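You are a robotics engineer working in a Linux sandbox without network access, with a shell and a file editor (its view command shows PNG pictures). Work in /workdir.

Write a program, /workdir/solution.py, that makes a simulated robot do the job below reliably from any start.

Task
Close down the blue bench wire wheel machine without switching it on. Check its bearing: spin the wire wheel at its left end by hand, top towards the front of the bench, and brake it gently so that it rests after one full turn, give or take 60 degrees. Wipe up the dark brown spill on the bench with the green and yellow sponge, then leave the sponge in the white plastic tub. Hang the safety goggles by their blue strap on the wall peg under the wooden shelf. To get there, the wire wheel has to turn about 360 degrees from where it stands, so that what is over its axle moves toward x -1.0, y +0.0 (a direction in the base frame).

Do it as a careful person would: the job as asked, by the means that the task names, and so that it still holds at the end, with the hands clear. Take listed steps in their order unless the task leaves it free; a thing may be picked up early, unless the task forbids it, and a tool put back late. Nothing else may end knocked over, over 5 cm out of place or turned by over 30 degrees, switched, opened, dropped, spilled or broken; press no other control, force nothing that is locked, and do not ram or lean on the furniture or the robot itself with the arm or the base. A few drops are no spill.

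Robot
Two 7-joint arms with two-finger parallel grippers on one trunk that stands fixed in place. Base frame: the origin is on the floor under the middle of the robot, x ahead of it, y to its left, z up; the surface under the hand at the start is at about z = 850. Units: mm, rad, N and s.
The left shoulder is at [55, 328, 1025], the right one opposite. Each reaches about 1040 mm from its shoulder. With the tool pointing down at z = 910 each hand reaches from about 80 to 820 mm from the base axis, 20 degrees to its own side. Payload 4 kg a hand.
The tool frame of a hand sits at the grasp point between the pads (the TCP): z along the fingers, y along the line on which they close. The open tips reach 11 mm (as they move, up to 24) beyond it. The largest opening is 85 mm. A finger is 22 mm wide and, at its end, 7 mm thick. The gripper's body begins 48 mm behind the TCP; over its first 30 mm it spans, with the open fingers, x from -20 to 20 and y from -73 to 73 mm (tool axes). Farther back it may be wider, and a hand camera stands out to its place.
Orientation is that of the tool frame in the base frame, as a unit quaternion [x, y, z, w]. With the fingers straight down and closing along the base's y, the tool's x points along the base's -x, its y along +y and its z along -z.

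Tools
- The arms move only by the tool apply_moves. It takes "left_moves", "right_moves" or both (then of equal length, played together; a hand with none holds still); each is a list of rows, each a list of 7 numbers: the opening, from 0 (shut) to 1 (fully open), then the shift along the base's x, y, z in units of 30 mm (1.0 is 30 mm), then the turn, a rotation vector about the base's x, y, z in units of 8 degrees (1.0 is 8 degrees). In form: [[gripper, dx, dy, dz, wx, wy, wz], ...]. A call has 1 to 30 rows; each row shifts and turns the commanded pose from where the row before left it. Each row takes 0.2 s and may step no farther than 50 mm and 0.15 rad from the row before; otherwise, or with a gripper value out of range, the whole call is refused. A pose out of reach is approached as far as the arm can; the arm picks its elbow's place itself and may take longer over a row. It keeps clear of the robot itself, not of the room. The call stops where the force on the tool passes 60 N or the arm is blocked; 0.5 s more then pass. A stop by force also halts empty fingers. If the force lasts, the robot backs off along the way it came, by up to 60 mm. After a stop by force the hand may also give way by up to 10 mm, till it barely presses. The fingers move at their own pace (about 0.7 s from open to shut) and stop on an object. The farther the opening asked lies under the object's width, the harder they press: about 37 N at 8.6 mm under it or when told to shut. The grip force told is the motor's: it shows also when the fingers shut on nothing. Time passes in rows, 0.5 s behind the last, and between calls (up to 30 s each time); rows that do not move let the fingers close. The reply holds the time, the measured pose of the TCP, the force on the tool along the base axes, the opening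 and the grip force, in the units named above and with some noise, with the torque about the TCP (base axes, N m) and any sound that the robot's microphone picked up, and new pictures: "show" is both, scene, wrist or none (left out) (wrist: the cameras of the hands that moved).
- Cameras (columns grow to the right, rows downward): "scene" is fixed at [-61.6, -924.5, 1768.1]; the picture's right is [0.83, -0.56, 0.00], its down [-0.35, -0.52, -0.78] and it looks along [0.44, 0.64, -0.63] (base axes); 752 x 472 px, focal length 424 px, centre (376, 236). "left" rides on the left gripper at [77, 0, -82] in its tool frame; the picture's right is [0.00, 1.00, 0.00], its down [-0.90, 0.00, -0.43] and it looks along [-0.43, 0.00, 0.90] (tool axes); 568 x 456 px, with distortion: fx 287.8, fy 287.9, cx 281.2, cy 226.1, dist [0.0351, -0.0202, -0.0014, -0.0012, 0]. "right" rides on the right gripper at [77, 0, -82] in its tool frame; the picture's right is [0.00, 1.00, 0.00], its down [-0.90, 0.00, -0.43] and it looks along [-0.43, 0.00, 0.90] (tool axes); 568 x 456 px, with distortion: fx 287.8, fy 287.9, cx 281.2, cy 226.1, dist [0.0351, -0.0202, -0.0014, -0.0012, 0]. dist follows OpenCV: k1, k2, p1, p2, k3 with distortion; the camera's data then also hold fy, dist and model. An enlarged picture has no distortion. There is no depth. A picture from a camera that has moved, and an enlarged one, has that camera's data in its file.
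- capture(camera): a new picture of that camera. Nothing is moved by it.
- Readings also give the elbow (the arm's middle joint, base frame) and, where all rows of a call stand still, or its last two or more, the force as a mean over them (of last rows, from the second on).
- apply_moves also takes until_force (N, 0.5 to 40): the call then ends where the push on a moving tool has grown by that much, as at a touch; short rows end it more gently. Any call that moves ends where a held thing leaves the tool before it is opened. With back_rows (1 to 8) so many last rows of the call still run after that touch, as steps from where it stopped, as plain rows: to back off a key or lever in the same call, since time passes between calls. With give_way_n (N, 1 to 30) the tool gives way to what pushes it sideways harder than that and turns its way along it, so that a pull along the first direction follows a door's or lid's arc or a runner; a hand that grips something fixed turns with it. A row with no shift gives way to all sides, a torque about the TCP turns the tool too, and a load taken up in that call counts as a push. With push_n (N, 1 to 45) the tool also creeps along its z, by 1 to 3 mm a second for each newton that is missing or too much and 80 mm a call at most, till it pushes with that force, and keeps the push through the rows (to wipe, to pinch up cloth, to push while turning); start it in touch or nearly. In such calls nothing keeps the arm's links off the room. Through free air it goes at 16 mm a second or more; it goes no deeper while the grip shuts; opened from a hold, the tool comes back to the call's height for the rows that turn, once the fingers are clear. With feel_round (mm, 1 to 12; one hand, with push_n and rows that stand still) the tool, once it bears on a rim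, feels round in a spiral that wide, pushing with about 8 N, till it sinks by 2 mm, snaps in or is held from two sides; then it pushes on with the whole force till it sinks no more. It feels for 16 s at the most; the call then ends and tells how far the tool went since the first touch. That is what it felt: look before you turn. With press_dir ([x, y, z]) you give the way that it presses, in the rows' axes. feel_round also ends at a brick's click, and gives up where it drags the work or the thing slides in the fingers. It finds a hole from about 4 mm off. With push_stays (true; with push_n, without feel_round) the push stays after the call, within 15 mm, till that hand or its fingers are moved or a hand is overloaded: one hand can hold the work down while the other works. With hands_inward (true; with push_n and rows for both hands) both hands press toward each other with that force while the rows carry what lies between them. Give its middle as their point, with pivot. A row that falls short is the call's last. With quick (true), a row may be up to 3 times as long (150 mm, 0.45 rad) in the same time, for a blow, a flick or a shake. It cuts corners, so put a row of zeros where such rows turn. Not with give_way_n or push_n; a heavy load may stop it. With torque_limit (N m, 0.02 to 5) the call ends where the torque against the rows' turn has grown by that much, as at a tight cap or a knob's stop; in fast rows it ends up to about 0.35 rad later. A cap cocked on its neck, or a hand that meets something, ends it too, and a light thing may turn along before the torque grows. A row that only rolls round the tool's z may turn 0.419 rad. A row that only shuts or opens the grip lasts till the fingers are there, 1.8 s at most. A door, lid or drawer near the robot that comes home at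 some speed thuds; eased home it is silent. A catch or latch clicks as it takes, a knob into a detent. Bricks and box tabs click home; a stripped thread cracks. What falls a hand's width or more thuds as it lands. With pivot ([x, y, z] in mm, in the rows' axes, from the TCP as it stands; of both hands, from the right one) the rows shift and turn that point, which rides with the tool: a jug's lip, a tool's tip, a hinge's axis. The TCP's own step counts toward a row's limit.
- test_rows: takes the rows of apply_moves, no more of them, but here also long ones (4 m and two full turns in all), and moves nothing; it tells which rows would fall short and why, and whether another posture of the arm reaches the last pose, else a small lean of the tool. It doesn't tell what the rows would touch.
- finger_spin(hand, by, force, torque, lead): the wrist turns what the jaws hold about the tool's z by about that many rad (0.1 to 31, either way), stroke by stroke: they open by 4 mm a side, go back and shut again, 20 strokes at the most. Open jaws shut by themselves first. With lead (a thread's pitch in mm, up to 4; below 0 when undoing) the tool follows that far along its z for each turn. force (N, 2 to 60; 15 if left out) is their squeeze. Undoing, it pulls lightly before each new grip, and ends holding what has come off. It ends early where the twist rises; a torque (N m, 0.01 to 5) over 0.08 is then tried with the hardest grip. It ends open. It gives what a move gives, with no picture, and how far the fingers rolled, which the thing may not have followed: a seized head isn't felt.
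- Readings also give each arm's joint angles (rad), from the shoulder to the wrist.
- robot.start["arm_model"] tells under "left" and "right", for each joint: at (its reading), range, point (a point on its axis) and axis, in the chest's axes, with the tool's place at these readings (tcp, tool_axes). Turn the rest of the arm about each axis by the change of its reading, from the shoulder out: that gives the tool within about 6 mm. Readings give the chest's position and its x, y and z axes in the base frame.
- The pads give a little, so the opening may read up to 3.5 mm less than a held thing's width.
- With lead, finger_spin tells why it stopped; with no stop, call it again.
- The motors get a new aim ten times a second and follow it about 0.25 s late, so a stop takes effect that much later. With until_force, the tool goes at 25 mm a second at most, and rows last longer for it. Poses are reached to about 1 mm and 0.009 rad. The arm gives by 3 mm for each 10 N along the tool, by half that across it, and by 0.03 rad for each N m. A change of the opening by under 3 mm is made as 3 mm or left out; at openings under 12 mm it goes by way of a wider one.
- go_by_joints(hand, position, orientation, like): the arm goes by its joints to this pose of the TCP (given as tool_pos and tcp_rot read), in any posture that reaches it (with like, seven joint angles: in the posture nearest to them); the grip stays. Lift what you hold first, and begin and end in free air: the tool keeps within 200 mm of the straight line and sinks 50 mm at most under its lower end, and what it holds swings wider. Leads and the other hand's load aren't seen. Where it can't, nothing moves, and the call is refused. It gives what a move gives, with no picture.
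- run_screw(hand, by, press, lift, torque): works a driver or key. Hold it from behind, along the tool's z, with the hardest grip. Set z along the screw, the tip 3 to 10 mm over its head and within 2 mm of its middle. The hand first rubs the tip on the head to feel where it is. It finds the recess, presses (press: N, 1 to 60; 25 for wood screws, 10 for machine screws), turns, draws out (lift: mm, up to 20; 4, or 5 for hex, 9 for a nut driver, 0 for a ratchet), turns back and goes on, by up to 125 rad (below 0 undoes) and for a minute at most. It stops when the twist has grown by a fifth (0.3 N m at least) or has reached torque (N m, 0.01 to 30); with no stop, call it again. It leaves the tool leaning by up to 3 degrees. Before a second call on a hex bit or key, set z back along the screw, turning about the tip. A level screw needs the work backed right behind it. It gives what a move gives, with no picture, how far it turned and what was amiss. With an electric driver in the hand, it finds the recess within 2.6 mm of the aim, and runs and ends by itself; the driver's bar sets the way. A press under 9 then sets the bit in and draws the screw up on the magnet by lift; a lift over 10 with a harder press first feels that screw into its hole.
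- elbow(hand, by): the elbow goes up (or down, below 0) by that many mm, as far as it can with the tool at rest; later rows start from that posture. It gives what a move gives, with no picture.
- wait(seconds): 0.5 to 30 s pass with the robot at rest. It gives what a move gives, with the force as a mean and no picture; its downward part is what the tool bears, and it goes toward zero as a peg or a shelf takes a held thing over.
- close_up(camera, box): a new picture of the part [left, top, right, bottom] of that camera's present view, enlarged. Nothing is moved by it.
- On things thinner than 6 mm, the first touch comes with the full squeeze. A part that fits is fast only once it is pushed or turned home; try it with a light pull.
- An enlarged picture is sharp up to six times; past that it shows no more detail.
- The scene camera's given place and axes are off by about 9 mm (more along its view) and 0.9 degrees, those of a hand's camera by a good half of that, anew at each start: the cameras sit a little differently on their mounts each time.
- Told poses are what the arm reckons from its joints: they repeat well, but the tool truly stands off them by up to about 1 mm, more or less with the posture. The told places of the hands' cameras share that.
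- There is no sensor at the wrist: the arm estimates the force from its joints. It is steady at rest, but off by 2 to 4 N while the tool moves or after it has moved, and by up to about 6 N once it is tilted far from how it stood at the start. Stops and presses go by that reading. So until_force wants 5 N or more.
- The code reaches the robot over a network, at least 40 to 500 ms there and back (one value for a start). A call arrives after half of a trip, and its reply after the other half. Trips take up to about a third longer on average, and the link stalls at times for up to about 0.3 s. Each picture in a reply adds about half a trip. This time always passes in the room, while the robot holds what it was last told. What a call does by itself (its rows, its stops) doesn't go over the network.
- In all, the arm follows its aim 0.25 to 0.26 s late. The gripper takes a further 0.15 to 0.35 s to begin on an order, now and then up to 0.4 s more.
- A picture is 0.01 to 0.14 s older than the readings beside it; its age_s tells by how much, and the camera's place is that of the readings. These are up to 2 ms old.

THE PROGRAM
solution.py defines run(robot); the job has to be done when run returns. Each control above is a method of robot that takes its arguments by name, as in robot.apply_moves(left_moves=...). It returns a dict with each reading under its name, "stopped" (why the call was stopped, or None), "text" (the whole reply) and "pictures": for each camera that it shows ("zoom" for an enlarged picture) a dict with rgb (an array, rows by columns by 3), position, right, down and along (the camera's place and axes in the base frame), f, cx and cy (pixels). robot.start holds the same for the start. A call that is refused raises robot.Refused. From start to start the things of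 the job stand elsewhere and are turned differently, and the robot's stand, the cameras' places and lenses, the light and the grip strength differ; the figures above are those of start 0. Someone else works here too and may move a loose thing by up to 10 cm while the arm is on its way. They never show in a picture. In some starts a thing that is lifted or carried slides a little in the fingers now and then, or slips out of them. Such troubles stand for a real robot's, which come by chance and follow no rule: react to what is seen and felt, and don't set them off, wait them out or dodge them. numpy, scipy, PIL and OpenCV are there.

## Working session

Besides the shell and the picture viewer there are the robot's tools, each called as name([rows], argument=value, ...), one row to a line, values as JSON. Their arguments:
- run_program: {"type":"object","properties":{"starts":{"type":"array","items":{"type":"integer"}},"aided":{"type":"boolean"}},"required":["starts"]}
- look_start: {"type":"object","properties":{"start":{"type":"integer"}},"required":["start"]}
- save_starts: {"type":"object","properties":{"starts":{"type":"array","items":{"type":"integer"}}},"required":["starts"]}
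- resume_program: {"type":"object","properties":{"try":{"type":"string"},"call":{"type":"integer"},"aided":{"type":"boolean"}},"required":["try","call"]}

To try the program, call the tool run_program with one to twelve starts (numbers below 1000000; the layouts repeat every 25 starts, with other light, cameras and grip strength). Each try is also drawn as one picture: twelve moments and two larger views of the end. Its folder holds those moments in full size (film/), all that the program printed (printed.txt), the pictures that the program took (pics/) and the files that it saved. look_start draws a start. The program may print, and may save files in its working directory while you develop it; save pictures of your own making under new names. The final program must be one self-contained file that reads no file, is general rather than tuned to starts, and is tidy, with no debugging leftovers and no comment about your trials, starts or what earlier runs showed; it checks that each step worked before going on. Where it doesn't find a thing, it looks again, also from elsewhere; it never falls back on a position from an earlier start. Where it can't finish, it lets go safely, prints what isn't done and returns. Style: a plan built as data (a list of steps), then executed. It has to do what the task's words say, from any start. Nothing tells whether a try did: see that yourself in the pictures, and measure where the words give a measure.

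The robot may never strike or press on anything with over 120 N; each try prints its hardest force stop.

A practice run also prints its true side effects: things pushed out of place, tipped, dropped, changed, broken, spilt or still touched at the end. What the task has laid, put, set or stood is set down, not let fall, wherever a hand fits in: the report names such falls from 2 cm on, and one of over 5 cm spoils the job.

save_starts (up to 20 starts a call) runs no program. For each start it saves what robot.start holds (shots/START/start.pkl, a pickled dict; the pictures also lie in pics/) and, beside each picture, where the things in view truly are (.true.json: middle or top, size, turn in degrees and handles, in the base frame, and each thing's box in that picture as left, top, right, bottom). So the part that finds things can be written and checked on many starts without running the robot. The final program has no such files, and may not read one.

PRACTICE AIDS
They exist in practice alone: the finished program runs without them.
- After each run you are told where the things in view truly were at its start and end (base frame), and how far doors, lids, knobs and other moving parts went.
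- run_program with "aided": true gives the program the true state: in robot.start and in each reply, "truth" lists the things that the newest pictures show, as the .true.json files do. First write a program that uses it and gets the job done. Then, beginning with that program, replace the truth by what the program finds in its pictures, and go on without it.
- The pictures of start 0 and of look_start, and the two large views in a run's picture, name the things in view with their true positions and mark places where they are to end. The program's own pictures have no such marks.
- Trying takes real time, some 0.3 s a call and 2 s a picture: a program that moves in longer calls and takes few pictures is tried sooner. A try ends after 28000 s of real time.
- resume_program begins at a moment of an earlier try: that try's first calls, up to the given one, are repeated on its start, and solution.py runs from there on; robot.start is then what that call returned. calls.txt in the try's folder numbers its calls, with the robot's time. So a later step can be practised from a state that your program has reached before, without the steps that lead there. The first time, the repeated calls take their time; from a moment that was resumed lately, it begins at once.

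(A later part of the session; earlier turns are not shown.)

```bash
cd /workdir && cat src/a_base.py src/b_hand.py
```

```text
"""Close down the bench wire wheel machine.

The robot spins the wire wheel through one turn and brakes it, wipes up the
spill, leaves the sponge in the tub and hangs the goggles on the wall peg.
All places come from the hand cameras and from touch.  Units are mm, rad, N
and s, in the base frame, unless a name or a comment says otherwise.
"""
from collections import namedtuple
from functools import cached_property

import cv2
import numpy as np
from scipy.ndimage import gaussian_filter, maximum_filter1d
from scipy.optimize import least_squares
from scipy.spatial import cKDTree
from scipy.spatial.transform import Rotation

X, Y, Z = np.eye(3)
BENCH = 850.0               # height of the bench top
BENCH_COLOUR = np.array([1.33, 1.0, 0.76])     # its red and blue, to its green
CLEAR = 1230.0              # the hands travel at this height, above all on the bench
FULL_OPENING = 85.0
TIP_REACH = 24.0            # shut finger tips, beyond the TCP
TIP_HALF_WIDTH = 11.0
CAMERA_PLACE = np.array([77.0, 0.0, -82.0])


class Trouble(Exception):
    """A step did not work out; it may be tried again."""


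class Refusal(Trouble):
    """The robot refused a call, and nothing moved."""


# ---------------------------------------------------------------- geometry

class Pose(namedtuple("Pose", "p R")):
    """A place and a rotation matrix."""

    def apply(self, points):
        return np.asarray(points, float) @ self.R.T + self.p

    def times(self, other):
        return Pose(self.apply(other.p), self.R @ other.R)

    def inverse(self):
        return Pose(-self.R.T @ self.p, self.R.T)

    def shifted(self, by):
        return Pose(self.p + by, self.R)

    def at_height(self, z):
        return Pose(np.array([self.p[0], self.p[1], z]), self.R)

    def near(self, other, distance, angle):
        return norm(self.p - other.p) < distance and norm(turn_between(self.R, other.R)) < angle


def norm(vector):
    return float(np.linalg.norm(vector))


def unit(vector):
    return np.asarray(vector, float) / norm(vector)


def turn(vector):
    return Rotation.from_rotvec(vector).as_matrix()


def turn_between(start, end):
    return Rotation.from_matrix(end @ start.T).as_rotvec()


def axes(z, x):
    """The rotation with this z axis whose x axis lies nearest to x."""
    z = unit(z)
    x = unit(x - z * (x @ z))
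    return np.column_stack([x, np.cross(z, x), z])


def pointing(place, yaw=0.0, pitch=0.0):
    """A tool pose: fingers down, camera toward yaw, then raised toward it by pitch (degrees)."""
    rotation = turn(Z * np.radians(yaw)) @ turn(-Y * np.radians(pitch)) @ axes(-Z, X)
    return Pose(np.array(place, float), rotation)


def with_camera_at(eye, yaw, pitch, roll=0.0):
    rotation = pointing(eye, yaw, pitch).R @ turn(Z * np.radians(roll))
    return Pose(eye - rotation @ CAMERA_PLACE, rotation)


def lying(x, y, yaw):
    """The pose of a thing that stands on the bench."""
    return Pose(np.array([x, y, BENCH]), turn(Z * yaw))


def heading(vector):
    return float(np.arctan2(vector[1], vector[0]))


def box(xs, ys, zs):
    return np.array([[x, y, z] for x in xs for y in ys for z in zs], float)


def clearance(points, blocks):
    """The least distance from the points to the blocks, each given by its x, y and z ranges."""
    low, high = np.moveaxis(np.asarray(blocks, float), 2, 0)
    outside = np.maximum(low - points[:, None], points[:, None] - high)
    return float((np.linalg.norm(np.maximum(outside, 0), axis=2) + np.minimum(outside.max(2), 0)).min())


# ---------------------------------------------------------------- pictures

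def disc(size):
    size = int(size) | 1
    return cv2.getStructuringElement(cv2.MORPH_ELLIPSE, (size, size))


def grown(mask, size):
    return cv2.dilate(mask.astype(np.uint8), disc(size)) > 0


def opened(mask, size):
    return cv2.morphologyEx(mask.astype(np.uint8), cv2.MORPH_OPEN, disc(size)) > 0


def closed(mask, size):
    return cv2.morphologyEx(mask.astype(np.uint8), cv2.MORPH_CLOSE, disc(size)) > 0


def blobs(mask, least):
    """The pixels (column, row) of each patch of at least so many pixels, largest first."""
    _, labels, stats, _ = cv2.connectedComponentsWithStats(mask.astype(np.uint8))
    areas = stats[1:, cv2.CC_STAT_AREA]
    return [np.argwhere(labels == i + 1)[:, ::-1].astype(float)
            for i in np.argsort(-areas) if areas[i] >= least]


class View:
    """A hand camera's picture; mount corrects its told place and axes, and gains its colour cast."""

    def __init__(self, picture, tool, opening, mount, gains=1.0):
        self.picture, self.tool, self.opening, self.gains = picture, tool, opening, gains
        told = np.column_stack([picture["right"], picture["down"], picture["along"]])
        self.eye = np.asarray(picture["position"]) + told @ mount[:3]
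        self.axes = told @ turn(mount[3:])
        self.focal = np.array([picture["f"], picture.get("fy", picture["f"])], float)
        self.centre = np.array([picture["cx"], picture["cy"]], float)
        self.lens = np.zeros(5) if picture.get("dist") is None else np.asarray(picture["dist"], float)

    def corrected(self, mount, gains=1.0):
        return View(self.picture, self.tool, self.opening, mount, gains)

    @cached_property
    def rgb(self):
        return np.clip(np.asarray(self.picture["rgb"]) * self.gains + 0.5, 0, 255).astype(np.uint8)

    def project(self, points):
        """Pixels of the points; those far out of view land far outside the picture."""
        local = (np.asarray(points, float) - self.eye) @ self.axes
        depth = np.maximum(local[..., 2], 5.0)
        x, y = local[..., 0] / depth, local[..., 1] / depth
        k1, k2, p1, p2, k3 = self.lens
        r2 = np.minimum(x * x + y * y, 2.0)
        gain = 1 + r2 * (k1 + r2 * (k2 + r2 * k3))
        bent = np.stack([x * gain + 2 * p1 * x * y + p2 * (r2 + 2 * x * x),
                         y * gain + 2 * p2 * x * y + p1 * (r2 + 2 * y * y)], -1)
        return bent * self.focal + self.centre

    def rays(self, pixels):
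        flat = (np.asarray(pixels, float).reshape(-1, 1, 2) - self.centre) / self.focal
        flat = cv2.undistortPoints(flat, np.eye(3), self.lens).reshape(-1, 2)
        return np.column_stack([flat, np.ones(len(flat))]) @ self.axes.T

    def on_plane(self, pixels, level, axis=2):
        rays = self.rays(pixels)
        return self.eye + rays * ((level - self.eye[axis]) / rays[:, axis])[:, None]

    def sample(self, image, points, outside=0):
        """The image's values at a two-dimensional grid of points."""
        at = self.project(points).astype(np.float32)
        return cv2.remap(np.asarray(image, np.float32), at[..., 0], at[..., 1], cv2.INTER_LINEAR,
                         borderValue=(outside,) * 3)

    def shows(self, points):
        """Which points of a two-dimensional grid lie in the picture, and not behind the fingers."""
        return self.sample(self.hidden, points, outside=1) == 0

    def scale(self, point):
        """Millimetres to a pixel at this point."""
        return max((np.asarray(point) - self.eye) @ self.axes[:, 2], 20.0) / self.focal[0]

    @cached_property
    def _hsv(self):
        smooth = cv2.GaussianBlur(self.rgb.astype(np.float32) / 255, (0, 0), 0.7)
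        return cv2.split(cv2.cvtColor(smooth, cv2.COLOR_RGB2HSV))

    def colour(self, hue=(0, 360), saturation=(0, 1), value=(0, 1)):
        """Mask of the pixels in these ranges; the hue is in degrees and may start below 0."""
        h, s, v = self._hsv
        return (((h - hue[0]) % 360 <= hue[1] - hue[0]) & (s >= saturation[0])
                & (s <= saturation[1] + 1e-3) & (v >= value[0]) & (v <= value[1] + 1e-3))

    def outline(self, points):
        """Mask of the convex body round the points."""
        mask = np.zeros(self.rgb.shape[:2], np.uint8)
        hull = cv2.convexHull(np.clip(self.project(points), -5000, 5000).astype(np.int32))
        return cv2.fillConvexPoly(mask, hull, 1) > 0

    @cached_property
    def hidden(self):
        """Mask of the picture's rim and of what the hand's own fingers hide."""
        half = self.opening / 2
        tip = TIP_REACH + 1 - 13 * (self.opening / FULL_OPENING) ** 2
        parts = [box((-22, 22), (-45, 45), (-70, -52))]
        for side in (-1, 1):
            parts.append(np.vstack([box((-13, 13), side * (half + np.array([-1, 9])), (tip - 40, tip)),
                                    box((-13, 13), [side * (half + 18)], [tip - 40])]))
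            parts.append(np.vstack([box((-17, 17), side * (half + np.array([0, 18])), [tip - 42]),
                                    box((-19, 19), (side * 8, side * (half + 30)), [-62])]))
        mask = np.any([self.outline(self.tool.apply(part)) for part in parts], 0)
        mask[[0, -1]] = mask[:, [0, -1]] = True
        return grown(mask, 5)


def bench_grid(low, high, pitch, height=BENCH):
    xs, ys = np.meshgrid(np.arange(low[0], high[0], pitch), np.arange(low[1], high[1], pitch),
                         indexing="ij")
    return np.dstack([xs, ys, np.full(xs.shape, height)])


def bench_matches(first, second, reach):
    """Pixels at which two views show the same bits of the bench's grain."""
    pitch, half = 1.5, 16
    grid = bench_grid((150, -800), (850, 800), pitch)
    grain, seen = [], []
    for view in (first, second):
        light = np.log(view.sample(view.rgb.sum(2), grid) + 30)
        grain.append(cv2.GaussianBlur(light, (0, 0), 1) - cv2.GaussianBlur(light, (0, 0), 6))
        seen.append(cv2.erode(view.shows(grid).astype(np.uint8), np.ones((2 * half + 9,) * 2)) > 0)
    rim = half + reach
    pairs = []
    for i in range(rim, grid.shape[0] - rim, half):
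        for j in range(rim, grid.shape[1] - rim, half):
            if not (seen[0][i, j] and seen[1][i, j]):
                continue
            score = cv2.matchTemplate(grain[1][i - rim:i + rim + 1, j - rim:j + rim + 1],
                                      grain[0][i - half:i + half + 1, j - half:j + half + 1],
                                      cv2.TM_CCOEFF_NORMED)
            u, v = np.unravel_index(score.argmax(), score.shape)
            if score[u, v] < 0.7 or min(u, v) < 1 or max(u, v) >= 2 * reach:
                continue
            before = np.array([score[u - 1, v], score[u, v - 1]])
            after = np.array([score[u + 1, v], score[u, v + 1]])
            bend = 2 * score[u, v] - before - after
            if bend.min() > 0.02:
                shift = (np.array([u, v]) - reach + (after - before) / (2 * bend)) * pitch
                pairs.append((grid[i, j], grid[i, j] + [*shift, 0]))
    pairs = np.reshape(pairs, (-1, 2, 3))
    return first.project(pairs[:, 0]), second.project(pairs[:, 1])


def find_mount(views):
    """The correction to a camera's mount that makes its views of the bench agree."""
    spread = np.array([4, 4, 4, 0.007, 0.007, 0.007])
    guess = np.zeros(6)
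    for reach in (18, 5):
        views = [view.corrected(guess * spread) for view in views]
        matches = [(i, j, *bench_matches(views[i], views[j], reach))
                   for i in range(len(views)) for j in range(i)]
        matches = [match for match in matches if len(match[2]) >= 5]

        def gaps(trial):
            seen = [view.corrected(trial * spread) for view in views]
            return np.concatenate([0.5 * trial] + [
                (seen[i].on_plane(a, BENCH) - seen[j].on_plane(b, BENCH))[:, :2].ravel()
                for i, j, a, b in matches])

        for softness in (3.0, 0.7):
            guess = least_squares(gaps, guess, loss="cauchy", f_scale=softness).x
    return guess * spread


def find_gains(views):
    """The gains for red, green and blue that give the bench top its own colour in a camera's views."""
    grid = bench_grid((420, -450), (800, 550), 4.0)
    colours = np.vstack([view.sample(view.picture["rgb"], grid)[view.shows(grid)] for view in views])
    brown = np.median(colours[np.all(np.diff(colours) < 0, axis=1)], axis=0)
    return np.clip(BENCH_COLOUR * brown[1] / brown, 0.75, 1.35)


# ---------------------------------------------------------------- arms

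EASY_REACH = 680.0          # from the shoulder to the wrist
# How far each joint keeps from the low and the high end of its range.
JOINT_MARGINS = np.array([[0.15, 0.15, 0.15, 0.25, 0.15, 0.15, 0.15],
                          [-0.15, -0.15, -0.15, -0.04, -0.15, -0.15, -0.15]])


class Arm:
    """The kinematics of one arm, from the robot's own model of it."""

    def __init__(self, start, name):
        model = start["arm_model"][name]
        chest = Pose(np.array(start["chest position"], float), np.array(start["chest axes"], float).T)
        self.rest = np.array(model["at"])
        self.low, self.high = np.array(model["range"]).T + JOINT_MARGINS
        self.points = chest.apply(model["point"])
        self.axes = np.array([unit(chest.R @ axis) for axis in model["axis"]])
        tool_axes = Rotation.from_matrix(chest.R @ np.array(model["tool_axes"]).T).as_matrix()
        self.tool = Pose(chest.apply(model["tcp"]), tool_axes)
        self.hand_length = norm(self.tool.p - self.points[5])

    def forward(self, joints):
        """The tool's pose, and each joint's point and axis."""
        link = Pose(np.zeros(3), np.eye(3))
        points, directions = [], []
        for rotation, point, axis in zip(turn(self.axes * (joints - self.rest)[:, None]),
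                                         self.points, self.axes):
            points.append(link.apply(point))
            directions.append(link.R @ axis)
            link = link.times(Pose(point - rotation @ point, rotation))
        return link.times(self.tool), np.array(points), np.array(directions)

    def solve(self, pose, seed):
        """Joint angles near the seed for this pose, clear of their limits, or None."""
        joints = np.array(seed, float)
        for count in range(45):
            tool, points, directions = self.forward(joints)
            miss = np.concatenate([(pose.p - tool.p) / 300, turn_between(tool.R, pose.R)])
            if count > 25 and norm(miss) < 0.004:
                return joints
            jacobian = np.vstack([np.cross(directions, tool.p - points).T / 300, directions.T])
            inverse = jacobian.T @ np.linalg.inv(jacobian @ jacobian.T + 1e-3 * np.eye(6))
            step = inverse @ miss
            if count < 20:
                step += (np.eye(7) - inverse @ jacobian)[:, 2] * (seed[2] - joints[2]) * 0.8
            step /= max(1.0, np.abs(step).max() / 0.4)
            joints = np.clip(joints + step, self.low, self.high)
        return None

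    def carried_to(self, place, joints):
        """The joint angles, changed at shoulder and elbow alone so that the TCP nears the place."""
        joints, used = np.array(joints, float), [0, 1, 3]
        for _ in range(8):
            tool, points, directions = self.forward(joints)
            jacobian = np.cross(directions, tool.p - points)[used] / 300
            joints[used] += np.linalg.solve(jacobian @ jacobian.T + 0.3 * np.eye(3),
                                            jacobian @ (place - tool.p) / 300)
            joints = np.clip(joints, self.low, self.high)
        return joints

    def posture(self, pose, like):
        """Joint angles for this pose with the elbow up, or None.

        Of the wrist's two ways, the one is taken that is less twisted and nearer to like.
        """
        wrist = pose.p - pose.R[:, 2] * self.hand_length
        swivel = heading(wrist - self.points[0]) * self.axes[0][2]
        for bend in (1.0, -1.0):
            seed = np.array([swivel, 0.5, 0.0, 1.5, 0.0, bend, 0.0])
            tool, _, directions = self.forward(seed)
            seed[6] = turn_between(tool.R, pose.R) @ directions[6]
            joints = self.solve(pose, seed)
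            if joints is None or abs(joints[2]) > 0.6:
                continue
            flipped = joints * [1, 1, 0, 1, 1, -1, 1] - np.pi * np.sign(joints + 1e-9) * [0, 0, 0, 0, 1, 0, 1]
            ways = [way for way in (joints, self.solve(pose, flipped)) if way is not None]
            return min(ways, key=lambda way: twist(way) + 0.3 * norm((way - like)[4:]) ** 2)
        return None


def twist(joints):
    return 2 * joints[2] ** 2 + joints[4] ** 2 + 0.3 * joints[6] ** 2


class Hand:
    """One arm with its gripper and its camera."""

    def __init__(self, robot, name, readings):
        self.robot, self.name, self.readings = robot, name, readings
        self.side = 1 if name == "left" else -1
        self.arm = Arm(robot.start, name)
        self.mount, self.gains = np.zeros(6), 1.0
        self.asked = FULL_OPENING
        self.load = None
        self.way_back = []

    def reading(self, what):
        return self.readings[f"{self.name}_{what}"]

    @property
    def pose(self):
        return Pose(np.array(self.reading("tool_pos"), float),
                    Rotation.from_quat(self.reading("tcp_rot")).as_matrix())

    @property
    def joints(self):
        return np.array(self.reading("joint angles"), float)

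    def grips(self):
        return self.reading("grip_force") > 2.5 and self.reading("gripper_width") > 1.5

    def reaches(self, *poses):
        return all(self.arm.posture(pose, self.joints) is not None for pose in poses)

    def posture(self, pose, like=None):
        joints = self.arm.posture(pose, self.joints if like is None else like)
        if joints is None:
            raise Trouble(f"the {self.name} hand cannot reach {np.round(pose.p)}")
        return joints

    def _call(self, tool, may_stop=False, **arguments):
        try:
            reply = getattr(self.robot, tool)(**arguments)
        except self.robot.Refused as refusal:
            raise Refusal(f"{tool} was refused: {refusal}") from None
        self.readings.update(reply)
        if self.load and not self.grips():
            lost, self.load = self.load, None
            raise Trouble(f"the {lost.name} left the {self.name} hand")
        if reply["stopped"] and not may_stop:
            raise Trouble(f"the {self.name} hand was stopped: {reply['stopped']}")
        return reply

    def _view(self, picture):
        return View(picture, self.pose, self.reading("gripper_width"), self.mount, self.gains)

    def look(self):
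        return self._view(self.robot.capture(camera=self.name)["pictures"][self.name])

    def look_closer(self, frame):
        return self._view(self.robot.close_up(camera=self.name, box=frame)["pictures"]["zoom"])

    def play(self, shifts, turns=None, **options):
        """Run one row for each shift (and turn).  Tells whether a touch ended the rows."""
        turns = np.zeros((len(shifts), 3)) if turns is None else turns
        rows = [[self.asked / FULL_OPENING, *map(float, np.asarray(shift) / 30),
                 *map(float, np.degrees(rotation) / 8)] for shift, rotation in zip(shifts, turns)]
        for first in range(0, len(rows), 30):
            reply = self._call("apply_moves", may_stop="until_force" in options, **options,
                               **{f"{self.name}_moves": rows[first:first + 30]})
            if reply["stopped"]:
                return True
        return False

    def line(self, pose, step=40.0, **options):
        here = self.pose
        shift, rotation = pose.p - here.p, turn_between(here.R, pose.R)
        count = int(np.ceil(max(norm(shift) / step, norm(rotation) / 0.12, 1)))
        return self.play([shift / count] * count, [rotation / count] * count, **options)

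    def feel(self, pose, force=8.0, step=5.0):
        """Creep toward the pose and keep the way back.  Tells whether the hand met something."""
        self.way_back.append(self.pose)
        return self.line(pose, step, until_force=force)

    def withdraw(self):
        while self.way_back:
            self.line(self.way_back.pop())

    def go(self, pose, like=None):
        """Take the TCP straight to the pose, into the arm's best posture there."""
        goal = self.posture(pose, like)
        start, here = self.joints, self.pose
        change = np.abs(goal - start)
        if change[4:].max() < 0.6 and change.max() < 1.0:
            self.line(pose)
        else:
            legs = int(np.ceil(max(change[[1, 3, 5]].max() / 0.8, change[4] / 1.2,
                                   norm(pose.p - here.p) / 350, 1)))
            for part in np.arange(1, legs) / legs:
                joints = self.arm.carried_to(here.p + part * (pose.p - here.p), start + part * (goal - start))
                self._go_by_joints(self.arm.forward(joints)[0], joints)
            self._go_by_joints(pose, goal)
        if not self.pose.near(pose, 6.0, 0.06):
            raise Trouble(f"the {self.name} hand fell short of {np.round(pose.p)}")

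    def _go_by_joints(self, pose, joints):
        try:
            self._call("go_by_joints", hand=self.name, position=pose.p.tolist(), like=joints.tolist(),
                       orientation=Rotation.from_matrix(pose.R).as_quat().tolist())
        except Refusal:
            self.line(pose)

    def set_opening(self, opening):
        if opening != self.asked:
            self.asked = opening
            self.play([np.zeros(3)])

    def drawn_in(self, pose):
        """The pose, brought level toward the shoulder until the arm reaches it with ease."""
        span = pose.p - pose.R[:, 2] * self.arm.hand_length - self.arm.points[1]
        easy = np.sqrt(max(EASY_REACH ** 2 - span[2] ** 2, 200.0 ** 2))
        return pose.shifted(span * [1, 1, 0] * min(easy / norm(span[:2]) - 1, 0))

    def leaning(self, pose, degrees):
        """The pose, with the wrist tipped toward the shoulder."""
        inward = unit((self.arm.points[1] - pose.p) * [1, 1, 0])
        return Pose(pose.p, turn(np.cross(Z, inward) * np.radians(degrees)) @ pose.R)

    def rise(self, height):
        """Go up, if the hand is lower."""
        if self.pose.p[2] < height - 5:
            self.line(self.drawn_in(self.pose.at_height(height)))

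    def travel(self, pose, height=CLEAR):
        """Go up to the height, across, and down to the pose."""
        goal = self.posture(pose)
        if not self.pose.near(pose, 30.0, 0.5):
            self.rise(height)
            if pose.p[2] < height:
                self.go(self.drawn_in(pose.at_height(height)), like=goal)
        self.go(pose, like=goal)

    def park(self):
        self.withdraw()
        home = pointing([310, 480 * self.side, CLEAR], yaw=30 * self.side)
        if not self.pose.near(home, 10.0, 0.1):
            self.travel(home)
```

```bash
cd /workdir && cat src/c_find.py; cat dbg.py drop.py dl.sh; sed -n 362,372p src/d_steps.py
```

```text
# ---------------------------------------------------------------- finding things

# What a finder reports: a pose, how far it can be trusted (0 to 1), and a size if that varies.
Sighting = namedtuple("Sighting", "pose trust size", defaults=[None])

GREEN = dict(hue=(85, 175), saturation=(0.22, 1), value=(0.07, 1))
SHADED_YELLOW = dict(hue=(39, 70), saturation=(0.55, 1), value=(0.15, 1))
LIT_YELLOW = dict(hue=(45, 85), saturation=(0.38, 1), value=(0.15, 1))
RED = dict(hue=(-16, 11), saturation=(0.58, 1), value=(0.28, 1))
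PALE = dict(saturation=(0, 0.3), value=(0.25, 1))
DARK_BROWN = dict(hue=(-8, 26), saturation=(0.72, 1), value=(0.05, 0.45))

COMPASS = np.array([[np.cos(a), np.sin(a)] for a in np.radians(np.arange(0, 360, 15))])


def slab(length, width, radius, heights):
    """Points round a rectangle with rounded corners, at each of the heights."""
    ring = np.sign(COMPASS + 1e-6) * (np.array([length, width]) / 2 - radius) + radius * COMPASS
    return np.array([[*point, z] for z in heights for point in ring])


class Patch:
    """A patch of colour in a view, to be compared with the outline of a convex body."""

    def __init__(self, view, pixels, hidden):
        self.view, self.pixels, self.hidden = view, pixels, hidden
        reach = pixels @ COMPASS.T
        self.extent = reach.max(0) + 0.5
        column, row = pixels[reach.argmax(0)].astype(int).T
        self.cut = grown(hidden, 7)[row, column]

    def misses(self, corners, cut=None):
        """How far the patch sticks out of the body's outline or falls short of it, all round."""
        cut = self.cut if cut is None else cut
        gap = self.extent - (self.view.project(corners) @ COMPASS.T).max(0)
        gap *= self.view.scale(corners.mean(0))
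        gap -= np.clip(0.7 * gap @ ~cut / max(np.count_nonzero(~cut), 1), -2.5, 2.5)
        return np.where(cut, np.maximum(gap, 0), gap)

    def trust(self, corners, tolerance):
        outermost = corners[(self.view.project(corners) @ COMPASS.T).argmax(0)]
        cut = self.cut | (self.view.sample(self.hidden, outermost[None], outside=1)[0] > 0.5)
        in_sight = np.count_nonzero(self.view.outline(corners) & ~self.hidden)
        misfit = norm(self.misses(corners, cut)) / np.sqrt(max(np.count_nonzero(~cut), 1))
        misfit /= tolerance + self.view.scale(corners.mean(0))
        if misfit > 1 or len(self.pixels) < 0.7 * in_sight:
            return 0.0
        return float(np.mean(~cut) * (1 - 0.5 * misfit))


def patches(view, mask, hidden, least=120):
    return [Patch(view, pixels, hidden) for pixels in blobs(mask & ~hidden, least)[:8]]


def over_bench(points):
    x, y = np.asarray(points)[..., 0], np.asarray(points)[..., 1]
    return (x > 100) & (x < 1100) & (np.abs(y) < 950)


def fit_lying(patch, corners, tolerance):
    """The pose on the bench in which a box-like body fills the patch, its x along its length."""
    spots = patch.view.on_plane(patch.pixels[::3], BENCH + corners[:, 2].max())
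    middle, size, angle = cv2.minAreaRect(spots[:, :2].astype(np.float32))
    length = np.ptp(corners[:, 0])
    if not (over_bench(middle) and 0.5 * length < max(size) < 1.6 * length):
        return None
    fits = [least_squares(lambda at: patch.misses(lying(*at).apply(corners)),
                          [*middle, np.radians(angle + quarter)], x_scale=[1, 1, 0.02],
                          loss="soft_l1", max_nfev=25) for quarter in (0, 90)]
    pose = lying(*min(fits, key=lambda fit: fit.cost).x)
    return Sighting(pose, patch.trust(pose.apply(corners), tolerance))


def sponge_mask(view):
    return closed(view.colour(**GREEN) | view.colour(**SHADED_YELLOW) | view.colour(**LIT_YELLOW), 5)


def find_sponge(view):
    """The sponge with its green layer up, or else upside down, on a side or on end."""
    for patch in patches(view, closed(view.colour(**GREEN), 5), view.hidden):
        found = fit_lying(patch, slab(91, 61, 6, (27, 34)), 3.5)
        if found:
            yield found._replace(size=(90, 60, 32))
            if found.trust > 0.75:
                return
    for patch in patches(view, opened(sponge_mask(view), 5), view.hidden):
        for length, width, height in ((90, 60, 32), (90, 32, 60), (60, 32, 90)):
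            found = patch.cut.mean() < 0.25 and fit_lying(patch, slab(length, width, 6, (4, height)), 2.5)
            if found:
                yield Sighting(found.pose, 0.8 * found.trust, (length, width, height))


TUB_BODY = np.vstack([slab(165, 108, 14, (43, 46)), slab(140, 84, 14, (0,))])


def find_tub(view):
    hidden = view.hidden | grown(opened(sponge_mask(view), 7), 5)
    for brightness in (0.3, 0.5, 0.7):
        white = opened(view.colour(saturation=(0, 0.22), value=(brightness, 1)), 3)
        for patch in patches(view, white, hidden, least=600):
            whole = view.outline(view.on_plane(patch.pixels[::5], BENCH)) & ~hidden
            if whole.any() and view.colour(saturation=(0, 0.25))[whole].mean() > 0.85 and (
                    np.percentile(view.rgb[whole], 85) > 125):
                yield fit_lying(Patch(view, np.argwhere(whole)[:, ::-1].astype(float), hidden),
                                TUB_BODY, 3.0)


def find_spill(view):
    """A compact, dark brown patch on the bench; its size is along the base's x and y."""
    hidden = view.hidden | grown(opened(sponge_mask(view), 7), 5)
    for patch in patches(view, opened(closed(view.colour(**DARK_BROWN), 7), 5), hidden):
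        spots = view.on_plane(patch.pixels, BENCH)[:, :2]
        low, high = spots.min(0), spots.max(0)
        area = cv2.contourArea(cv2.convexHull(spots.astype(np.float32)))
        rim = cv2.contourArea(cv2.convexHull(patch.pixels.astype(np.float32)))
        solid = min(len(spots) / max(rim, 1), 1)
        narrow, wide = sorted(cv2.minAreaRect(spots.astype(np.float32))[1])
        if over_bench(low) and 2500 < area < 16000 and narrow > 0.55 * wide and solid > 0.75:
            yield Sighting(lying(*(low + high) / 2, 0), solid * np.mean(~patch.cut) ** 3, high - low)


# The machine and the bench top, from the hub of the wheel.
HUB_HEIGHT = BENCH + 130
SWITCH = np.array([-83.0, -88.0, -95.0])
BENCH_BLOCK = ((-505, 230), (-408, 1500), (-230, -130))
MOTOR = box((-40, 40), (-200, -60), (-35, 40))


def find_machine(view):
    """The hub of the wheel, from the red switch under the blue motor."""
    blue = view.rgb[..., 2] > 0.92 * view.rgb[..., 0]
    for patch in patches(view, view.colour(**RED), view.hidden, least=25):
        switch = view.on_plane(patch.pixels.mean(0), HUB_HEIGHT + SWITCH[2])[0]
        area = len(patch.pixels) * view.scale(switch) ** 2
        motor = view.outline(switch - SWITCH + MOTOR) & ~view.hidden
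        if over_bench(switch) and 120 < area < 1400 and motor.sum() > 300 and not patch.cut.any():
            if blue[motor].mean() > 0.5:
                yield Sighting(Pose(switch - SWITCH, np.eye(3)), min(area / 350, 1) * blue[motor].mean())


def strap_points(angles, offsets):
    """Points of the strap of goggles that lie on the bench; the angle is 0 at the strap's back."""
    sine, cosine = (np.sign(w) * np.abs(w) ** 0.88 for w in (np.sin(angles), np.cos(angles)))
    middle = np.column_stack([79.7 * sine, 17.5 + 59.4 * cosine, 9.8 + 22.9 * (1 - cosine) ** 0.87])
    return np.vstack([middle + Z * offset for offset in offsets])


STRAP_BAND = strap_points(np.linspace(-1.95, 1.95, 160), np.linspace(-9, 9, 10))
STRAP_LINE = strap_points(np.linspace(-1.7, 1.7, 50), (-6, 6))
STRAP_BACK = strap_points(np.zeros(1), (0,))[0]
STRAP_TOP = unit([0, 0.36, 0.93])       # square to the plane of the loop
VISOR = np.array([[u, -62 + 34 * (u / 80) ** 2 + v, z]
                  for u in range(-72, 73, 12) for v, z in ((0, 70), (4, 40))])
# Points on the outside of the goggles.
GOGGLES = np.vstack([strap_points(np.linspace(-1.95, 1.95, 27), (-9, 9)), VISOR,
                     box((-83, 83), (-35, -20, -5), (20, 40, 60))])
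# The two ways in which they lie flat, from a pose on the bench.
RIGHT_WAY_UP = Pose(np.zeros(3), np.eye(3))
UPSIDE_DOWN = Pose(54.5 * Z, turn(-X * np.radians(28)) @ turn(Y * np.pi))
INSIDE_STRAP = box(range(-45, 46, 15), (5, 20, 35, 50), (0,))


class Strap:
    """The blue pixels of a view that lie within reach of the strap of goggles at the given pose."""

    def __init__(self, view, pose, reach):
        self.view, self.scale = view, view.scale(pose.apply(STRAP_BACK))
        blue, wide = strap_mask(view, self.scale)
        pixels = np.argwhere(blue)[:, ::-1].astype(float)
        pixels = pixels[self._stray(pixels, pose) < reach]
        self.pixels = pixels[::max(len(pixels) // 150, 1)]
        self.gap = cv2.distanceTransform((~blue).astype(np.uint8), cv2.DIST_L2, 5)
        self.clear = ~(view.hidden | wide)
        self.behind_visor = grown(opened(view.colour(**PALE), 5), 5)

    def _stray(self, pixels, pose):
        return cKDTree(self.view.project(pose.apply(STRAP_BAND))).query(pixels)[0] * self.scale

    def misses(self, pose):
        """From each blue pixel to the band, from the band to blue, and what of it is in sight."""
        line = pose.apply(STRAP_LINE)[None]
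        return (self._stray(self.pixels, pose), self.view.sample(self.gap, line)[0] * self.scale,
                self.view.sample(self.clear, line)[0])

    def trust(self, pose):
        stray, bare, in_sight = self.misses(pose)
        near = 1.5 + 1.5 * self.scale
        behind_visor = self.view.sample(self.behind_visor, pose.apply(STRAP_LINE)[None])[0] > 0.5
        in_sight *= (bare < near) | ~behind_visor
        covered = (bare < near) @ in_sight / max(in_sight.sum(), 1)
        explained = np.count_nonzero(stray < near) / max(len(stray), 1)
        return float(covered ** 2 * np.sqrt(explained * in_sight.mean()))


def fit_strap(straps, pose_of, count, softness, stiffness=1.0):
    """Fit a pose given by so many numbers, each of which is about 0, give or take 1."""
    def residuals(numbers):
        misses = [strap.misses(pose_of(numbers)) for strap in straps]
        misses = np.concatenate([part for stray, bare, in_sight in misses for part in (stray, bare * in_sight)])
        return np.concatenate([scale * np.sqrt(np.log1p((misses / scale) ** 2)), stiffness * numbers])

    def slopes(numbers):
        return np.column_stack([(residuals(numbers + step) - residuals(numbers - step)) / 0.06
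                                for step in 0.03 * np.eye(count)])

    numbers = np.zeros(count)
    for scale in softness:
        numbers = least_squares(residuals, numbers, slopes, max_nfev=14).x
    return pose_of(numbers)


def strap_mask(view, scale):
    """Masks of narrow blue things, and of those that are too wide for the strap."""
    _, green, blue = cv2.split(cv2.GaussianBlur(view.rgb.astype(np.float32), (0, 0), 0.7))
    blueness = (blue - green) / (blue + green + 30)
    ground = cv2.morphologyEx(blueness, cv2.MORPH_OPEN, np.ones((int(32 / scale) | 1,) * 2))
    wide = grown(ground > 0.03, 9)
    return (blueness > 0.03) & (blueness > ground + 0.08) & ~wide & ~view.hidden, wide


def likeness(view, pose):
    """How well the view shows the bench inside the strap, and a paler visor, at this pose."""
    smooth = cv2.GaussianBlur(view.rgb, (0, 0), 1)
    inside, visor = (view.sample(smooth, spots)[view.shows(spots)]
                     for spots in (pose.apply(INSIDE_STRAP)[None], pose.apply(VISOR)[None]))
    bench = np.median(inside[:, 2]) if len(inside) else 60.0
    is_bench = inside[:, 0] > inside[:, 2]
    is_visor = (visor.min(1) > 0.62 * visor.max(1)) & (visor[:, 2] > 1.2 * bench + 5)
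    return float(np.prod([min((right.sum() + 3) / (len(right) + 6) / 0.7, 1) ** 1.5
                          for right in (is_bench, is_visor)]))


def blue_over_bench(view):
    return strap_mask(view, view.scale(view.on_plane(view.centre, BENCH + 40)[0]))[0]


def strap_spots(view, blue, longest):
    """For each blue patch that may be the strap, its places if it lay on the bench."""
    for pixels in blobs(closed(blue, 13), 100)[:6]:
        spots = view.on_plane(pixels, BENCH + 22)
        middle, size, _ = cv2.minAreaRect(spots[:, :2].astype(np.float32))
        if over_bench(middle) and 60 < max(size) < longest:
            yield spots, middle


def find_goggles(view):
    """Goggles that lie on the bench, with their y axis toward the back of the strap."""
    for spots, middle in strap_spots(view, blue_over_bench(view), 230):
        guesses = [lying(*(spots.mean(0) - 48 * turn(Z * yaw)[:, 1])[:2], yaw)
                   for yaw in np.radians(np.arange(0, 360, 45))]
        found = Sighting(lying(*middle, 0), 0.0)
        for softness, reach in (((8,), 90), ((3, 1.5), 25)):
            strap = Strap(view, found.pose, reach)
            poses = [fit_strap([strap], lambda n: Pose(guess.p + 30 * (n[0] * X + n[1] * Y),
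                                                       turn(Z * 0.5 * n[2]) @ guess.R), 3, softness)
                     for guess in guesses]
            found = max((Sighting(pose, strap.trust(pose) * likeness(view, pose)) for pose in poses),
                        key=lambda sighting: sighting.trust)
            guesses = [found.pose]
        yield found


def follow_goggles(views, pose, pivot, play, stiffness=1.0):
    """The pose of goggles that have moved a little from the given one.

    The play tells how far they may have slid along and turned about the pivot's axes.
    Each view that shows them adds to the trust.
    """
    def moved(numbers):
        change = Pose(numbers[:3] * play[:3], turn(numbers[3:] * play[3:]))
        return pivot.times(change).times(pivot.inverse()).times(pose)

    straps = [Strap(view, pose, reach=10 + 2 * play[0]) for view in views]
    straps = [strap for strap in straps if len(strap.pixels) >= 30]
    if not straps:
        return Sighting(pose, 0.0)
    found = fit_strap(straps, moved, 6, (8, 3, 1.5), stiffness)
    return Sighting(found, norm([strap.trust(found) for strap in straps]))


def rough_poses(views):
    """Poses in which goggles would explain some blue patch in all the views, the likeliest first."""
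    turns = Rotation.random(4000, random_state=0).as_matrix()
    lines = STRAP_LINE[::4] @ turns.transpose(0, 2, 1)
    middles = lines.mean(1)
    # They rest on the bench with their lowest point, or with the visor while the strap hangs over the edge.
    lowest = np.concatenate([(points @ half[:, 2].T).min(0)
                             for points, half in zip((GOGGLES, VISOR), np.split(turns, 2))])
    blues = [blue_over_bench(view) for view in views]
    gaps = [cv2.distanceTransform((~blue).astype(np.uint8), cv2.DIST_L2, 5) for blue in blues]
    ranked = []
    for view, blue in zip(views, blues):
        for spots, _ in strap_spots(view, blue, 320):
            ray = spots.mean(0) - view.eye
            places = view.eye + np.outer((BENCH - lowest + middles[:, 2] - view.eye[2]) / ray[2], ray) - middles
            points = lines + places[:, None]
            score = sum(np.mean((np.exp(-other.sample(gap, points) / 12) - 0.25) * other.shows(points), 1)
                        for other, gap in zip(views, gaps))
            ranked += [(score[i] - 0.3 * rank, Pose(places[i], turns[i]))
                       for rank, i in enumerate(np.argsort(-score)[:3])]
    return [pose for _, pose in sorted(ranked, key=lambda entry: -entry[0])]


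def refine_goggles(views, pose, play, free=(1, 1, 1, 1, 1, 1)):
    middle = Pose(pose.apply(STRAP_LINE).mean(0), np.eye(3))
    return follow_goggles(views, pose, middle, play * np.repeat([1, 0.02], 3) * free)


def find_fallen_goggles(views, hub):
    """Goggles in any pose that two or more views show, and whether they lie flat."""
    fits = [refine_goggles(views, refine_goggles(views, pose, 18.0).pose, 6.0)
            for pose in rough_poses(views)[:6]]
    fits = [fit for fit in fits if fit.trust > 1.1
            and clearance(fit.pose.apply(STRAP_LINE) - hub, [BENCH_BLOCK]) > -20]
    if not fits:
        return None, False
    found = max(fits, key=lambda sighting: sighting.trust)
    place = lying(*found.pose.apply(STRAP_BACK)[:2], heading(found.pose.R[:, 1]) - np.pi / 2)
    guesses = [place.times(way.shifted(-way.apply(STRAP_BACK) * [1, 1, 0])) for way in (RIGHT_WAY_UP, UPSIDE_DOWN)]
    flat = max((refine_goggles(views, guess, 8.0, free=(1, 1, 0, 0, 0, 1)) for guess in guesses),
               key=lambda sighting: sighting.trust)
    return (flat, True) if flat.trust > 0.88 * found.trust else (found, False)


# The wooden plate that bears the peg, from the top of the peg's rod, halfway along it.
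PEG_PLATE = box((49, 59), (-50, 50), (-34.5, 24.5))


def reddish_patches(view, around):
    """The patches in this part of the view that are redder than most of it."""
    red, green, _ = cv2.split(cv2.GaussianBlur(view.rgb.astype(np.float32) + 1, (0, 0), 0.8))
    redness = (red - green * np.median((red / green)[around])) * around
    masks = (redness > part * np.percentile(redness[around], 97) for part in (0.55, 0.68))
    return [patch for mask in masks
            for patch in patches(view, opened(closed(opened(mask, 3), 9), 5), view.hidden, least=600)]


def find_peg(views, near):
    """The peg's place from views of its plate, or None."""
    chosen = []
    for view in views:
        options = reddish_patches(view, view.outline(near + 3 * PEG_PLATE - [100, 0, 0]))
        fits = [(least_squares(lambda at: patch.misses(at + PEG_PLATE), near, loss="soft_l1").x, patch)
                for patch in options]
        fits = [(patch.trust(at + PEG_PLATE, 2.5), patch) for at, patch in fits if norm(at - near) < 200]
        trust, patch = max(fits, key=lambda fit: fit[0], default=(0, None))
        if trust > 0.4:
            chosen.append(patch)
    if len(chosen) < 2:
        return None
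    fit = least_squares(lambda at: np.concatenate([patch.misses(at + PEG_PLATE) for patch in chosen]),
                        near, loss="soft_l1")
    return fit.x if np.median(np.abs(fit.fun)) < 3.0 else None


def wheel_middle(view, guess):
    """The point of the wheel's left face toward which its wires run."""
    pitch = 0.4
    across, up = np.meshgrid(*[np.arange(-90, 90, pitch)] * 2)
    face = np.log(view.sample(view.rgb.sum(2), guess + np.dstack([across, 0 * up, up])) + 40)
    face = cv2.GaussianBlur(face, (0, 0), 1)
    slope = np.dstack([cv2.Sobel(face, cv2.CV_32F, 1, 0), cv2.Sobel(face, cv2.CV_32F, 0, 1)])
    xx, xy, yy = (cv2.GaussianBlur(slope[..., i] * slope[..., j], (0, 0), 7)[::4, ::4].ravel()
                  for i, j in ((0, 0), (0, 1), (1, 1)))
    angle = 0.5 * np.arctan2(2 * xy, xx - yy)
    normals = np.column_stack([np.cos(angle), np.sin(angle)])
    clarity = np.hypot(2 * xy, xx - yy) / (xx + yy + 1e-9)
    spots = np.column_stack([across[::4, ::4].ravel(), up[::4, ::4].ravel()])
    middle = np.zeros(2)
    for softness in (20, 12, 8, 5, 4, 3):
        radius = np.linalg.norm(spots - middle, axis=1)
        miss = np.sum(normals * (spots - middle), 1)
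        ring = (radius > 35) & (radius < 62)
        weighted = normals.T * ring * clarity ** 2 / (1 + (miss / softness) ** 2) ** 2
        middle = np.linalg.solve(weighted @ normals, weighted @ np.sum(normals * spots, 1))
    if norm(middle) > 22 or np.mean(np.abs(miss[ring]) < 6) < 0.4:
        raise Trouble("the wheel's wires are not to be seen")
    return guess + middle[0] * X + middle[1] * Z


def wire_pattern(view, middle):
    """The light and dark of the wires, by radius and by quarter degree in the wanted direction."""
    angle, radius = np.meshgrid(np.radians(np.arange(0, 360, 0.25)), np.arange(35.0, 63.0))
    spots = middle + np.dstack([-radius * np.sin(angle), 0 * angle, radius * np.cos(angle)])
    light = np.log(view.sample(view.rgb.sum(2), spots) + 40)
    grain = gaussian_filter(light, (2, 1), mode=("nearest", "wrap")) - gaussian_filter(
        light, (2, 12), mode=("nearest", "wrap"))
    return grain / np.sqrt(gaussian_filter(grain ** 2, (4, 40), mode=("nearest", "wrap")) + 1e-4)


def turn_of_pattern(before, after):
    """The angle in degrees between two wire patterns, and how clearly it stands out."""
    count = before.shape[1]
    score = np.zeros(count)
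    for sector in np.eye(12).repeat(count // 12, 1):
        spectrum = np.fft.rfft(after * sector) * np.conj(np.fft.rfft(before))
        score += maximum_filter1d(np.fft.irfft(spectrum.sum(0)), 5, mode="wrap")
    score -= score.mean()
    best = int(score.argmax())
    return best * 360 / count, score[best] / np.roll(score, -best)[24:-24].max()


def best_sighting(finder, views, expected=None):
    """The most trusted sighting, or None.  Less trust will do for one at the expected place."""
    def will_do(sighting):
        as_expected = expected is not None and norm(sighting.pose.p - expected.pose.p) < 12
        return sighting.trust >= (0.3 if as_expected else 0.42)

    found = [sighting for view in views for sighting in finder(view) if sighting and will_do(sighting)]
    return max(found, key=lambda sighting: sighting.trust, default=None)




# ======== DEBUG HARNESS
import time as _time
np.set_printoptions(precision=1, suppress=True, linewidth=200)
_log = open("log.txt", "w")
_T = {}
def _P(*a):
    print(*a, file=_log, flush=True)
class _Spy:
    def __init__(s, r):
        s._r = r; s.start = r.start; s.Refused = r.Refused; s.n = 0; s._t(r.start)
    def _t(s, out):
        t = out.get("truth") or []
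        for x in (t["things"] if isinstance(t, dict) else t): _T[x["name"]] = x
    def __getattr__(s, name):
        f = getattr(s._r, name)
        def g(**k):
            try: out = f(**k)
            except s.Refused as e:
                _P("REFUSED", name, e, {a: np.round(b, 1) for a, b in k.items() if a in ("position", "like")}); raise
            s.n += 1; s._t(out)
            if "left_tool_pos" in out:
                h = k.get("hand") or ("left" if "left_moves" in k else "right")
                opt = {a: b for a, b in k.items() if a in ("until_force", "push_n", "quick")}
                _P(f" {s.n} t{out['time_s']:.0f} {name[:2]} {h[0]}", np.array(out[h + "_tool_pos"]), "F", np.array(out[h + "_contact_force"]), "w", out[h + "_gripper_width"], "g", out[h + "_grip_force"], "q", np.array(out[h + "_joint angles"]), opt or "", out["stopped"] or "")
            else: _P(f" {s.n} {name} {k}")
            return out
        return g
def _fmt(r):
    if isinstance(r, Sighting): return f"{r.pose.p} yaw {np.degrees(heading(r.pose.R[:, 0])):.0f} trust {r.trust:.2f} {r.size}"
    return r
def _wrap(name, show=_fmt):
    f = globals()[name]
    def g(*a, **k):
        r = f(*a, **k); _P("#", name, getattr(a[0], "__name__", ""), show(r)); return r
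    globals()[name] = g
for _n in ["best_sighting", "wheel_middle", "turn_of_pattern", "stain_left", "find_peg", "follow_goggles"]: _wrap(_n)
_wrap("find_mount", lambda m: (m[:3], np.degrees(m[3:])))
_wrap("find_gains", lambda g: (100 * g))
_gih = look_at_grip
def look_at_grip(hand):
    before = hand.load.in_hand; _gih(hand); a = hand.load.in_hand
    _P("# in hand back", a.apply(STRAP_BACK), "turned", np.degrees(turn_between(before.R, a.R)), "moved", a.apply(STRAP_BACK) - before.apply(STRAP_BACK))
_co = carry_out
def carry_out(job, step):
    _P("== STEP", step.aim); r = _co(job, step); _P("== END", r, "turn", job.wheel_turn, "peg", job.peg); return r
_bo = back_off
def back_off(job, give_up):
    import traceback; _P("!! TROUBLE", [(f.name, f.lineno) for f in traceback.extract_tb(__import__("sys").exc_info()[2])], traceback.format_exc().splitlines()[-1]); _bo(job, give_up)
_run = run
def run(robot):
    _run(_Spy(robot))
import pickle as _pk
_vi = View.__init__
def _init(s, picture, tool, opening, mount, gains=1.0):
    _vi(s, picture, tool, opening, mount, gains); s.mount = mount
View.__init__ = _init
_dn = [0]
def _plain(x):
    if isinstance(x, View): return ("View", dict(x.picture), _plain(x.tool), x.opening, x.mount, x.gains)
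    if isinstance(x, Sighting): return None
    if isinstance(x, Pose): return ("Pose", x.p, x.R)
    if isinstance(x, list): return [_plain(y) for y in x]
    return getattr(x, "__name__", x)
def _dump(name):
    f = globals()[name]
    def g(*a, **k):
        if not (name == "best_sighting" and len(a[1]) > 1):
            _dn[0] += 1; _pk.dump(([_plain(x) for x in a], k, dict(_T)), open(f"d{_dn[0]:02d}_{name[:4]}.pkl", "wb")); _P("# dump", _dn[0])
        return f(*a, **k)
    globals()[name] = g
for _n in ["best_sighting", "follow_goggles"]: _dump(_n)

# ======== DROP TESTS
import os as _os
PLAN[:] = [PLAN[0], PLAN[4]._replace(tries=8)]
_rng = np.random.default_rng()
_left = [int(_os.environ.get("DROPS", DROPS))]
_due = [None]
_c0 = Hand._call
def _tg(): 
    t = _T.get("safety goggles"); return t and (t["centre"], t.get("tilt"))
def _call(self, tool, may_stop=False, **k):
    if self.load and self.load.name == "goggles" and _armed[0] and tool != "wait":
        if _due[0] is None: _due[0] = int(_rng.choice(WHEN))
        _due[0] -= 1
        if _due[0] < 0 and _left[0] > 0:
            _left[0] -= 1; _due[0] = None; _armed[0] = False
            _P("## DROP at", self.pose.p - _J[0].where("machine").pose.p, "tilt", round(np.degrees(np.arccos(-self.pose.R[2, 2]))))
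            self.asked = 30.0
            return _c0(self, "apply_moves", right_moves=[[30 / 85, 0, 0, 0, 0, 0, 0]] * 6)
    return _c0(self, tool, may_stop, **k)
Hand._call = _call
_armed, _J = [False], [None]
_sg = strap_grasp
def strap_grasp(job, hand, g):
    r = _sg(job, hand, g); _J[0] = job; _armed[0] = bool(r); _due[0] = None; return r
_ff = find_fallen_goggles
def find_fallen_goggles(views, hub):
    _armed[0] = False
    r, flat = _ff(views, hub); _dn[0] += 1
    _pk.dump(([_plain(list(views))], {"hub": hub}, dict(_T)), open(f"d{_dn[0]:02d}_fall.pkl", "wb"))
    _P("## FALLEN", _dn[0], len(views), flat, r and (r.pose.apply([0, 0, 37]).round(), "hub", (r.pose.apply([0, 0, 37]) - hub)[:2].round(), "top", (100 * r.pose.R[2]).round(), round(r.trust, 1)), "TRUE", _tg()); return r, flat
_ag = any_strap_grasp
def any_strap_grasp(job, hand, g):
    r = _ag(job, hand, g); _P("## PINCH", r and (g.pose.inverse().apply(r[1].p), 100 * r[1].R[:, 2])); return r
_lf = lay_flat
def lay_flat(job, hand):
    _lf(job, hand); _P("## LAID", 100 * hand.pose.R[:, 2])
#!/bin/bash
for d in runs/$1_*; do echo "-- $d"; grep -E '^(##|!!|== END)' $d/log.txt | tail -n +2 | sed -E -e 's/array//g' -e 's/np.float64//g' -e 's/!! TROUBLE.*\] <?[a-z_>.]*/!! /' -e 's/  */ /g' -e "s/[()',]//g" -e 's/\.0\b//g' | grep -v 'left the right' | cut -c1-190; done
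        hand.line(beside, step=15.0)
        hand.line(resting.shifted(-4 * Z), step=15.0)
        seize(hand, SPONGE_SQUEEZE * width, "sponge", Sighting(tub.pose, 0.5, size))
        raise Trouble("the sponge came up with the fingers")
    hand.withdraw()


def stow_sponge(job):
    holder = job.holder("sponge")
    if holder is None and lies_in(job.where("tub"), job.where("sponge")):
        return
```

```bash
cd /workdir && ls runs | tail -4; cat runs/042_start1021/printed.txt | head -30; grep -n -B6 -A8 'left the tool' runs/042_start1021/log.txt | cut -c1-220 | head -60
```

```text
040_start1017
041_start1002
042_start1017
042_start1021
Could not yet hang the goggles on the peg: the goggles left the right hand.
While backing off: the right hand was stopped: stopped in row 1 (right hand): the held thing left the tool; the commanded pose is now the measured one.
Could not yet hang the goggles on the peg: the goggles left the right hand.
Could not yet hang the goggles on the peg: the goggles cannot be found.
Could not yet hang the goggles on the peg: the goggles cannot be found.
Could not yet hang the goggles on the peg: the goggles cannot be found.
Could not yet hang the goggles on the peg: the goggles cannot be found.
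Could not yet hang the goggles on the peg: the goggles cannot be found.
Could not yet hang the goggles on the peg: the goggles cannot be found.
Not done: hang the goggles on the peg.
53-# best_sighting find_goggles [ 681.5 -413.2  850. ] yaw -8 trust 0.63 None
54- 38 t112 ap r [ 626.7 -347.6  978.5] F [ 0.6 -1.1 -1. ] w 32.0 g 0.0 q [-0.   0.7  0.   1.1  0.   1.3  0.6]  
55- 39 t117 ap r [ 626.4 -348.1  877.3] F [ 1.6 -0.3  0.2] w 32.0 g 0.0 q [-0.   0.8 -0.   1.3  0.   1.1  0.6] {'until_force': 8.0} 
56- 40 t119 ap r [ 626.2 -347.6  877.2] F [ 0.7 -0.7 -0.3] w 4.4 g 23.3 q [-0.   0.8 -0.   1.3  0.   1.1  0.6]  
57- 41 t120 ap r [ 612.2 -354.5  958.6] F [ 0.1  0.  -1.6] w 0.0 g 21.6 q [-0.   0.6 -0.   1.2  0.   1.3  0.6]  
58-!! TROUBLE [('carry_out', 1597), ('hang_goggles', 1532), ('take_goggles', 1448), ('pinch_strap', 1442), ('withdraw', 462), ('line', 453), ('play', 443), ('_call', 1704), ('_call', 423)] <run_path>.Trouble: the goggles
59: 42 t121 ap r [ 609.2 -353.8  957.2] F [-0.1  0.1 -1.3] w 0.0 g 21.3 q [-0.   0.6 -0.   1.2  0.   1.3  0.6]  stopped in row 1 (right hand): the held thing left the tool; the commanded pose is now the measured one
60- 43 t124 ap r [ 510.7 -349.2 1230.2] F [-0.1  0.3 -0.9] w 0.0 g 20.5 q [-0.1  0.4 -0.   0.8  0.   2.   0.6]  
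61- 44 t127 go r [ 579.1 -322.1 1240.9] F [ 0.9 -0.1 -0.7] w 0.0 g 20.5 q [ 0.1  0.2 -0.   1.2  0.2  1.3  0.3]  
62- 45 t130 go r [ 647.9 -295.2 1251.6] F [ 0.1 -0.1 -1. ] w 0.0 g 20.8 q [ 0.2  0.1 -0.   1.5  0.3  0.7  0. ]  
63- 46 t133 go r [ 717.3 -269.  1261.1] F [-0.4  0.6 -1.4] w 0.0 g 21.1 q [ 0.1  0.2 -0.   1.7  0.4  0.1 -0.2]  
64- 47 t136 go r [ 786.2 -242.2 1271.7] F [-0.6  0.5 -0.4] w 0.0 g 21.0 q [-0.   0.4 -0.   1.7  0.7 -0.6 -0.6]  
65- 48 capture {'camera': 'right'}
66-# find_peg  None
67- 49 t141 go r [ 787.7 -176.4 1272.4] F [ 0.2  1.1 -1. ] w 0.0 g 21.3 q [ 0.3  0.4  0.   1.7 -0.2 -0.7  0.2]  
```

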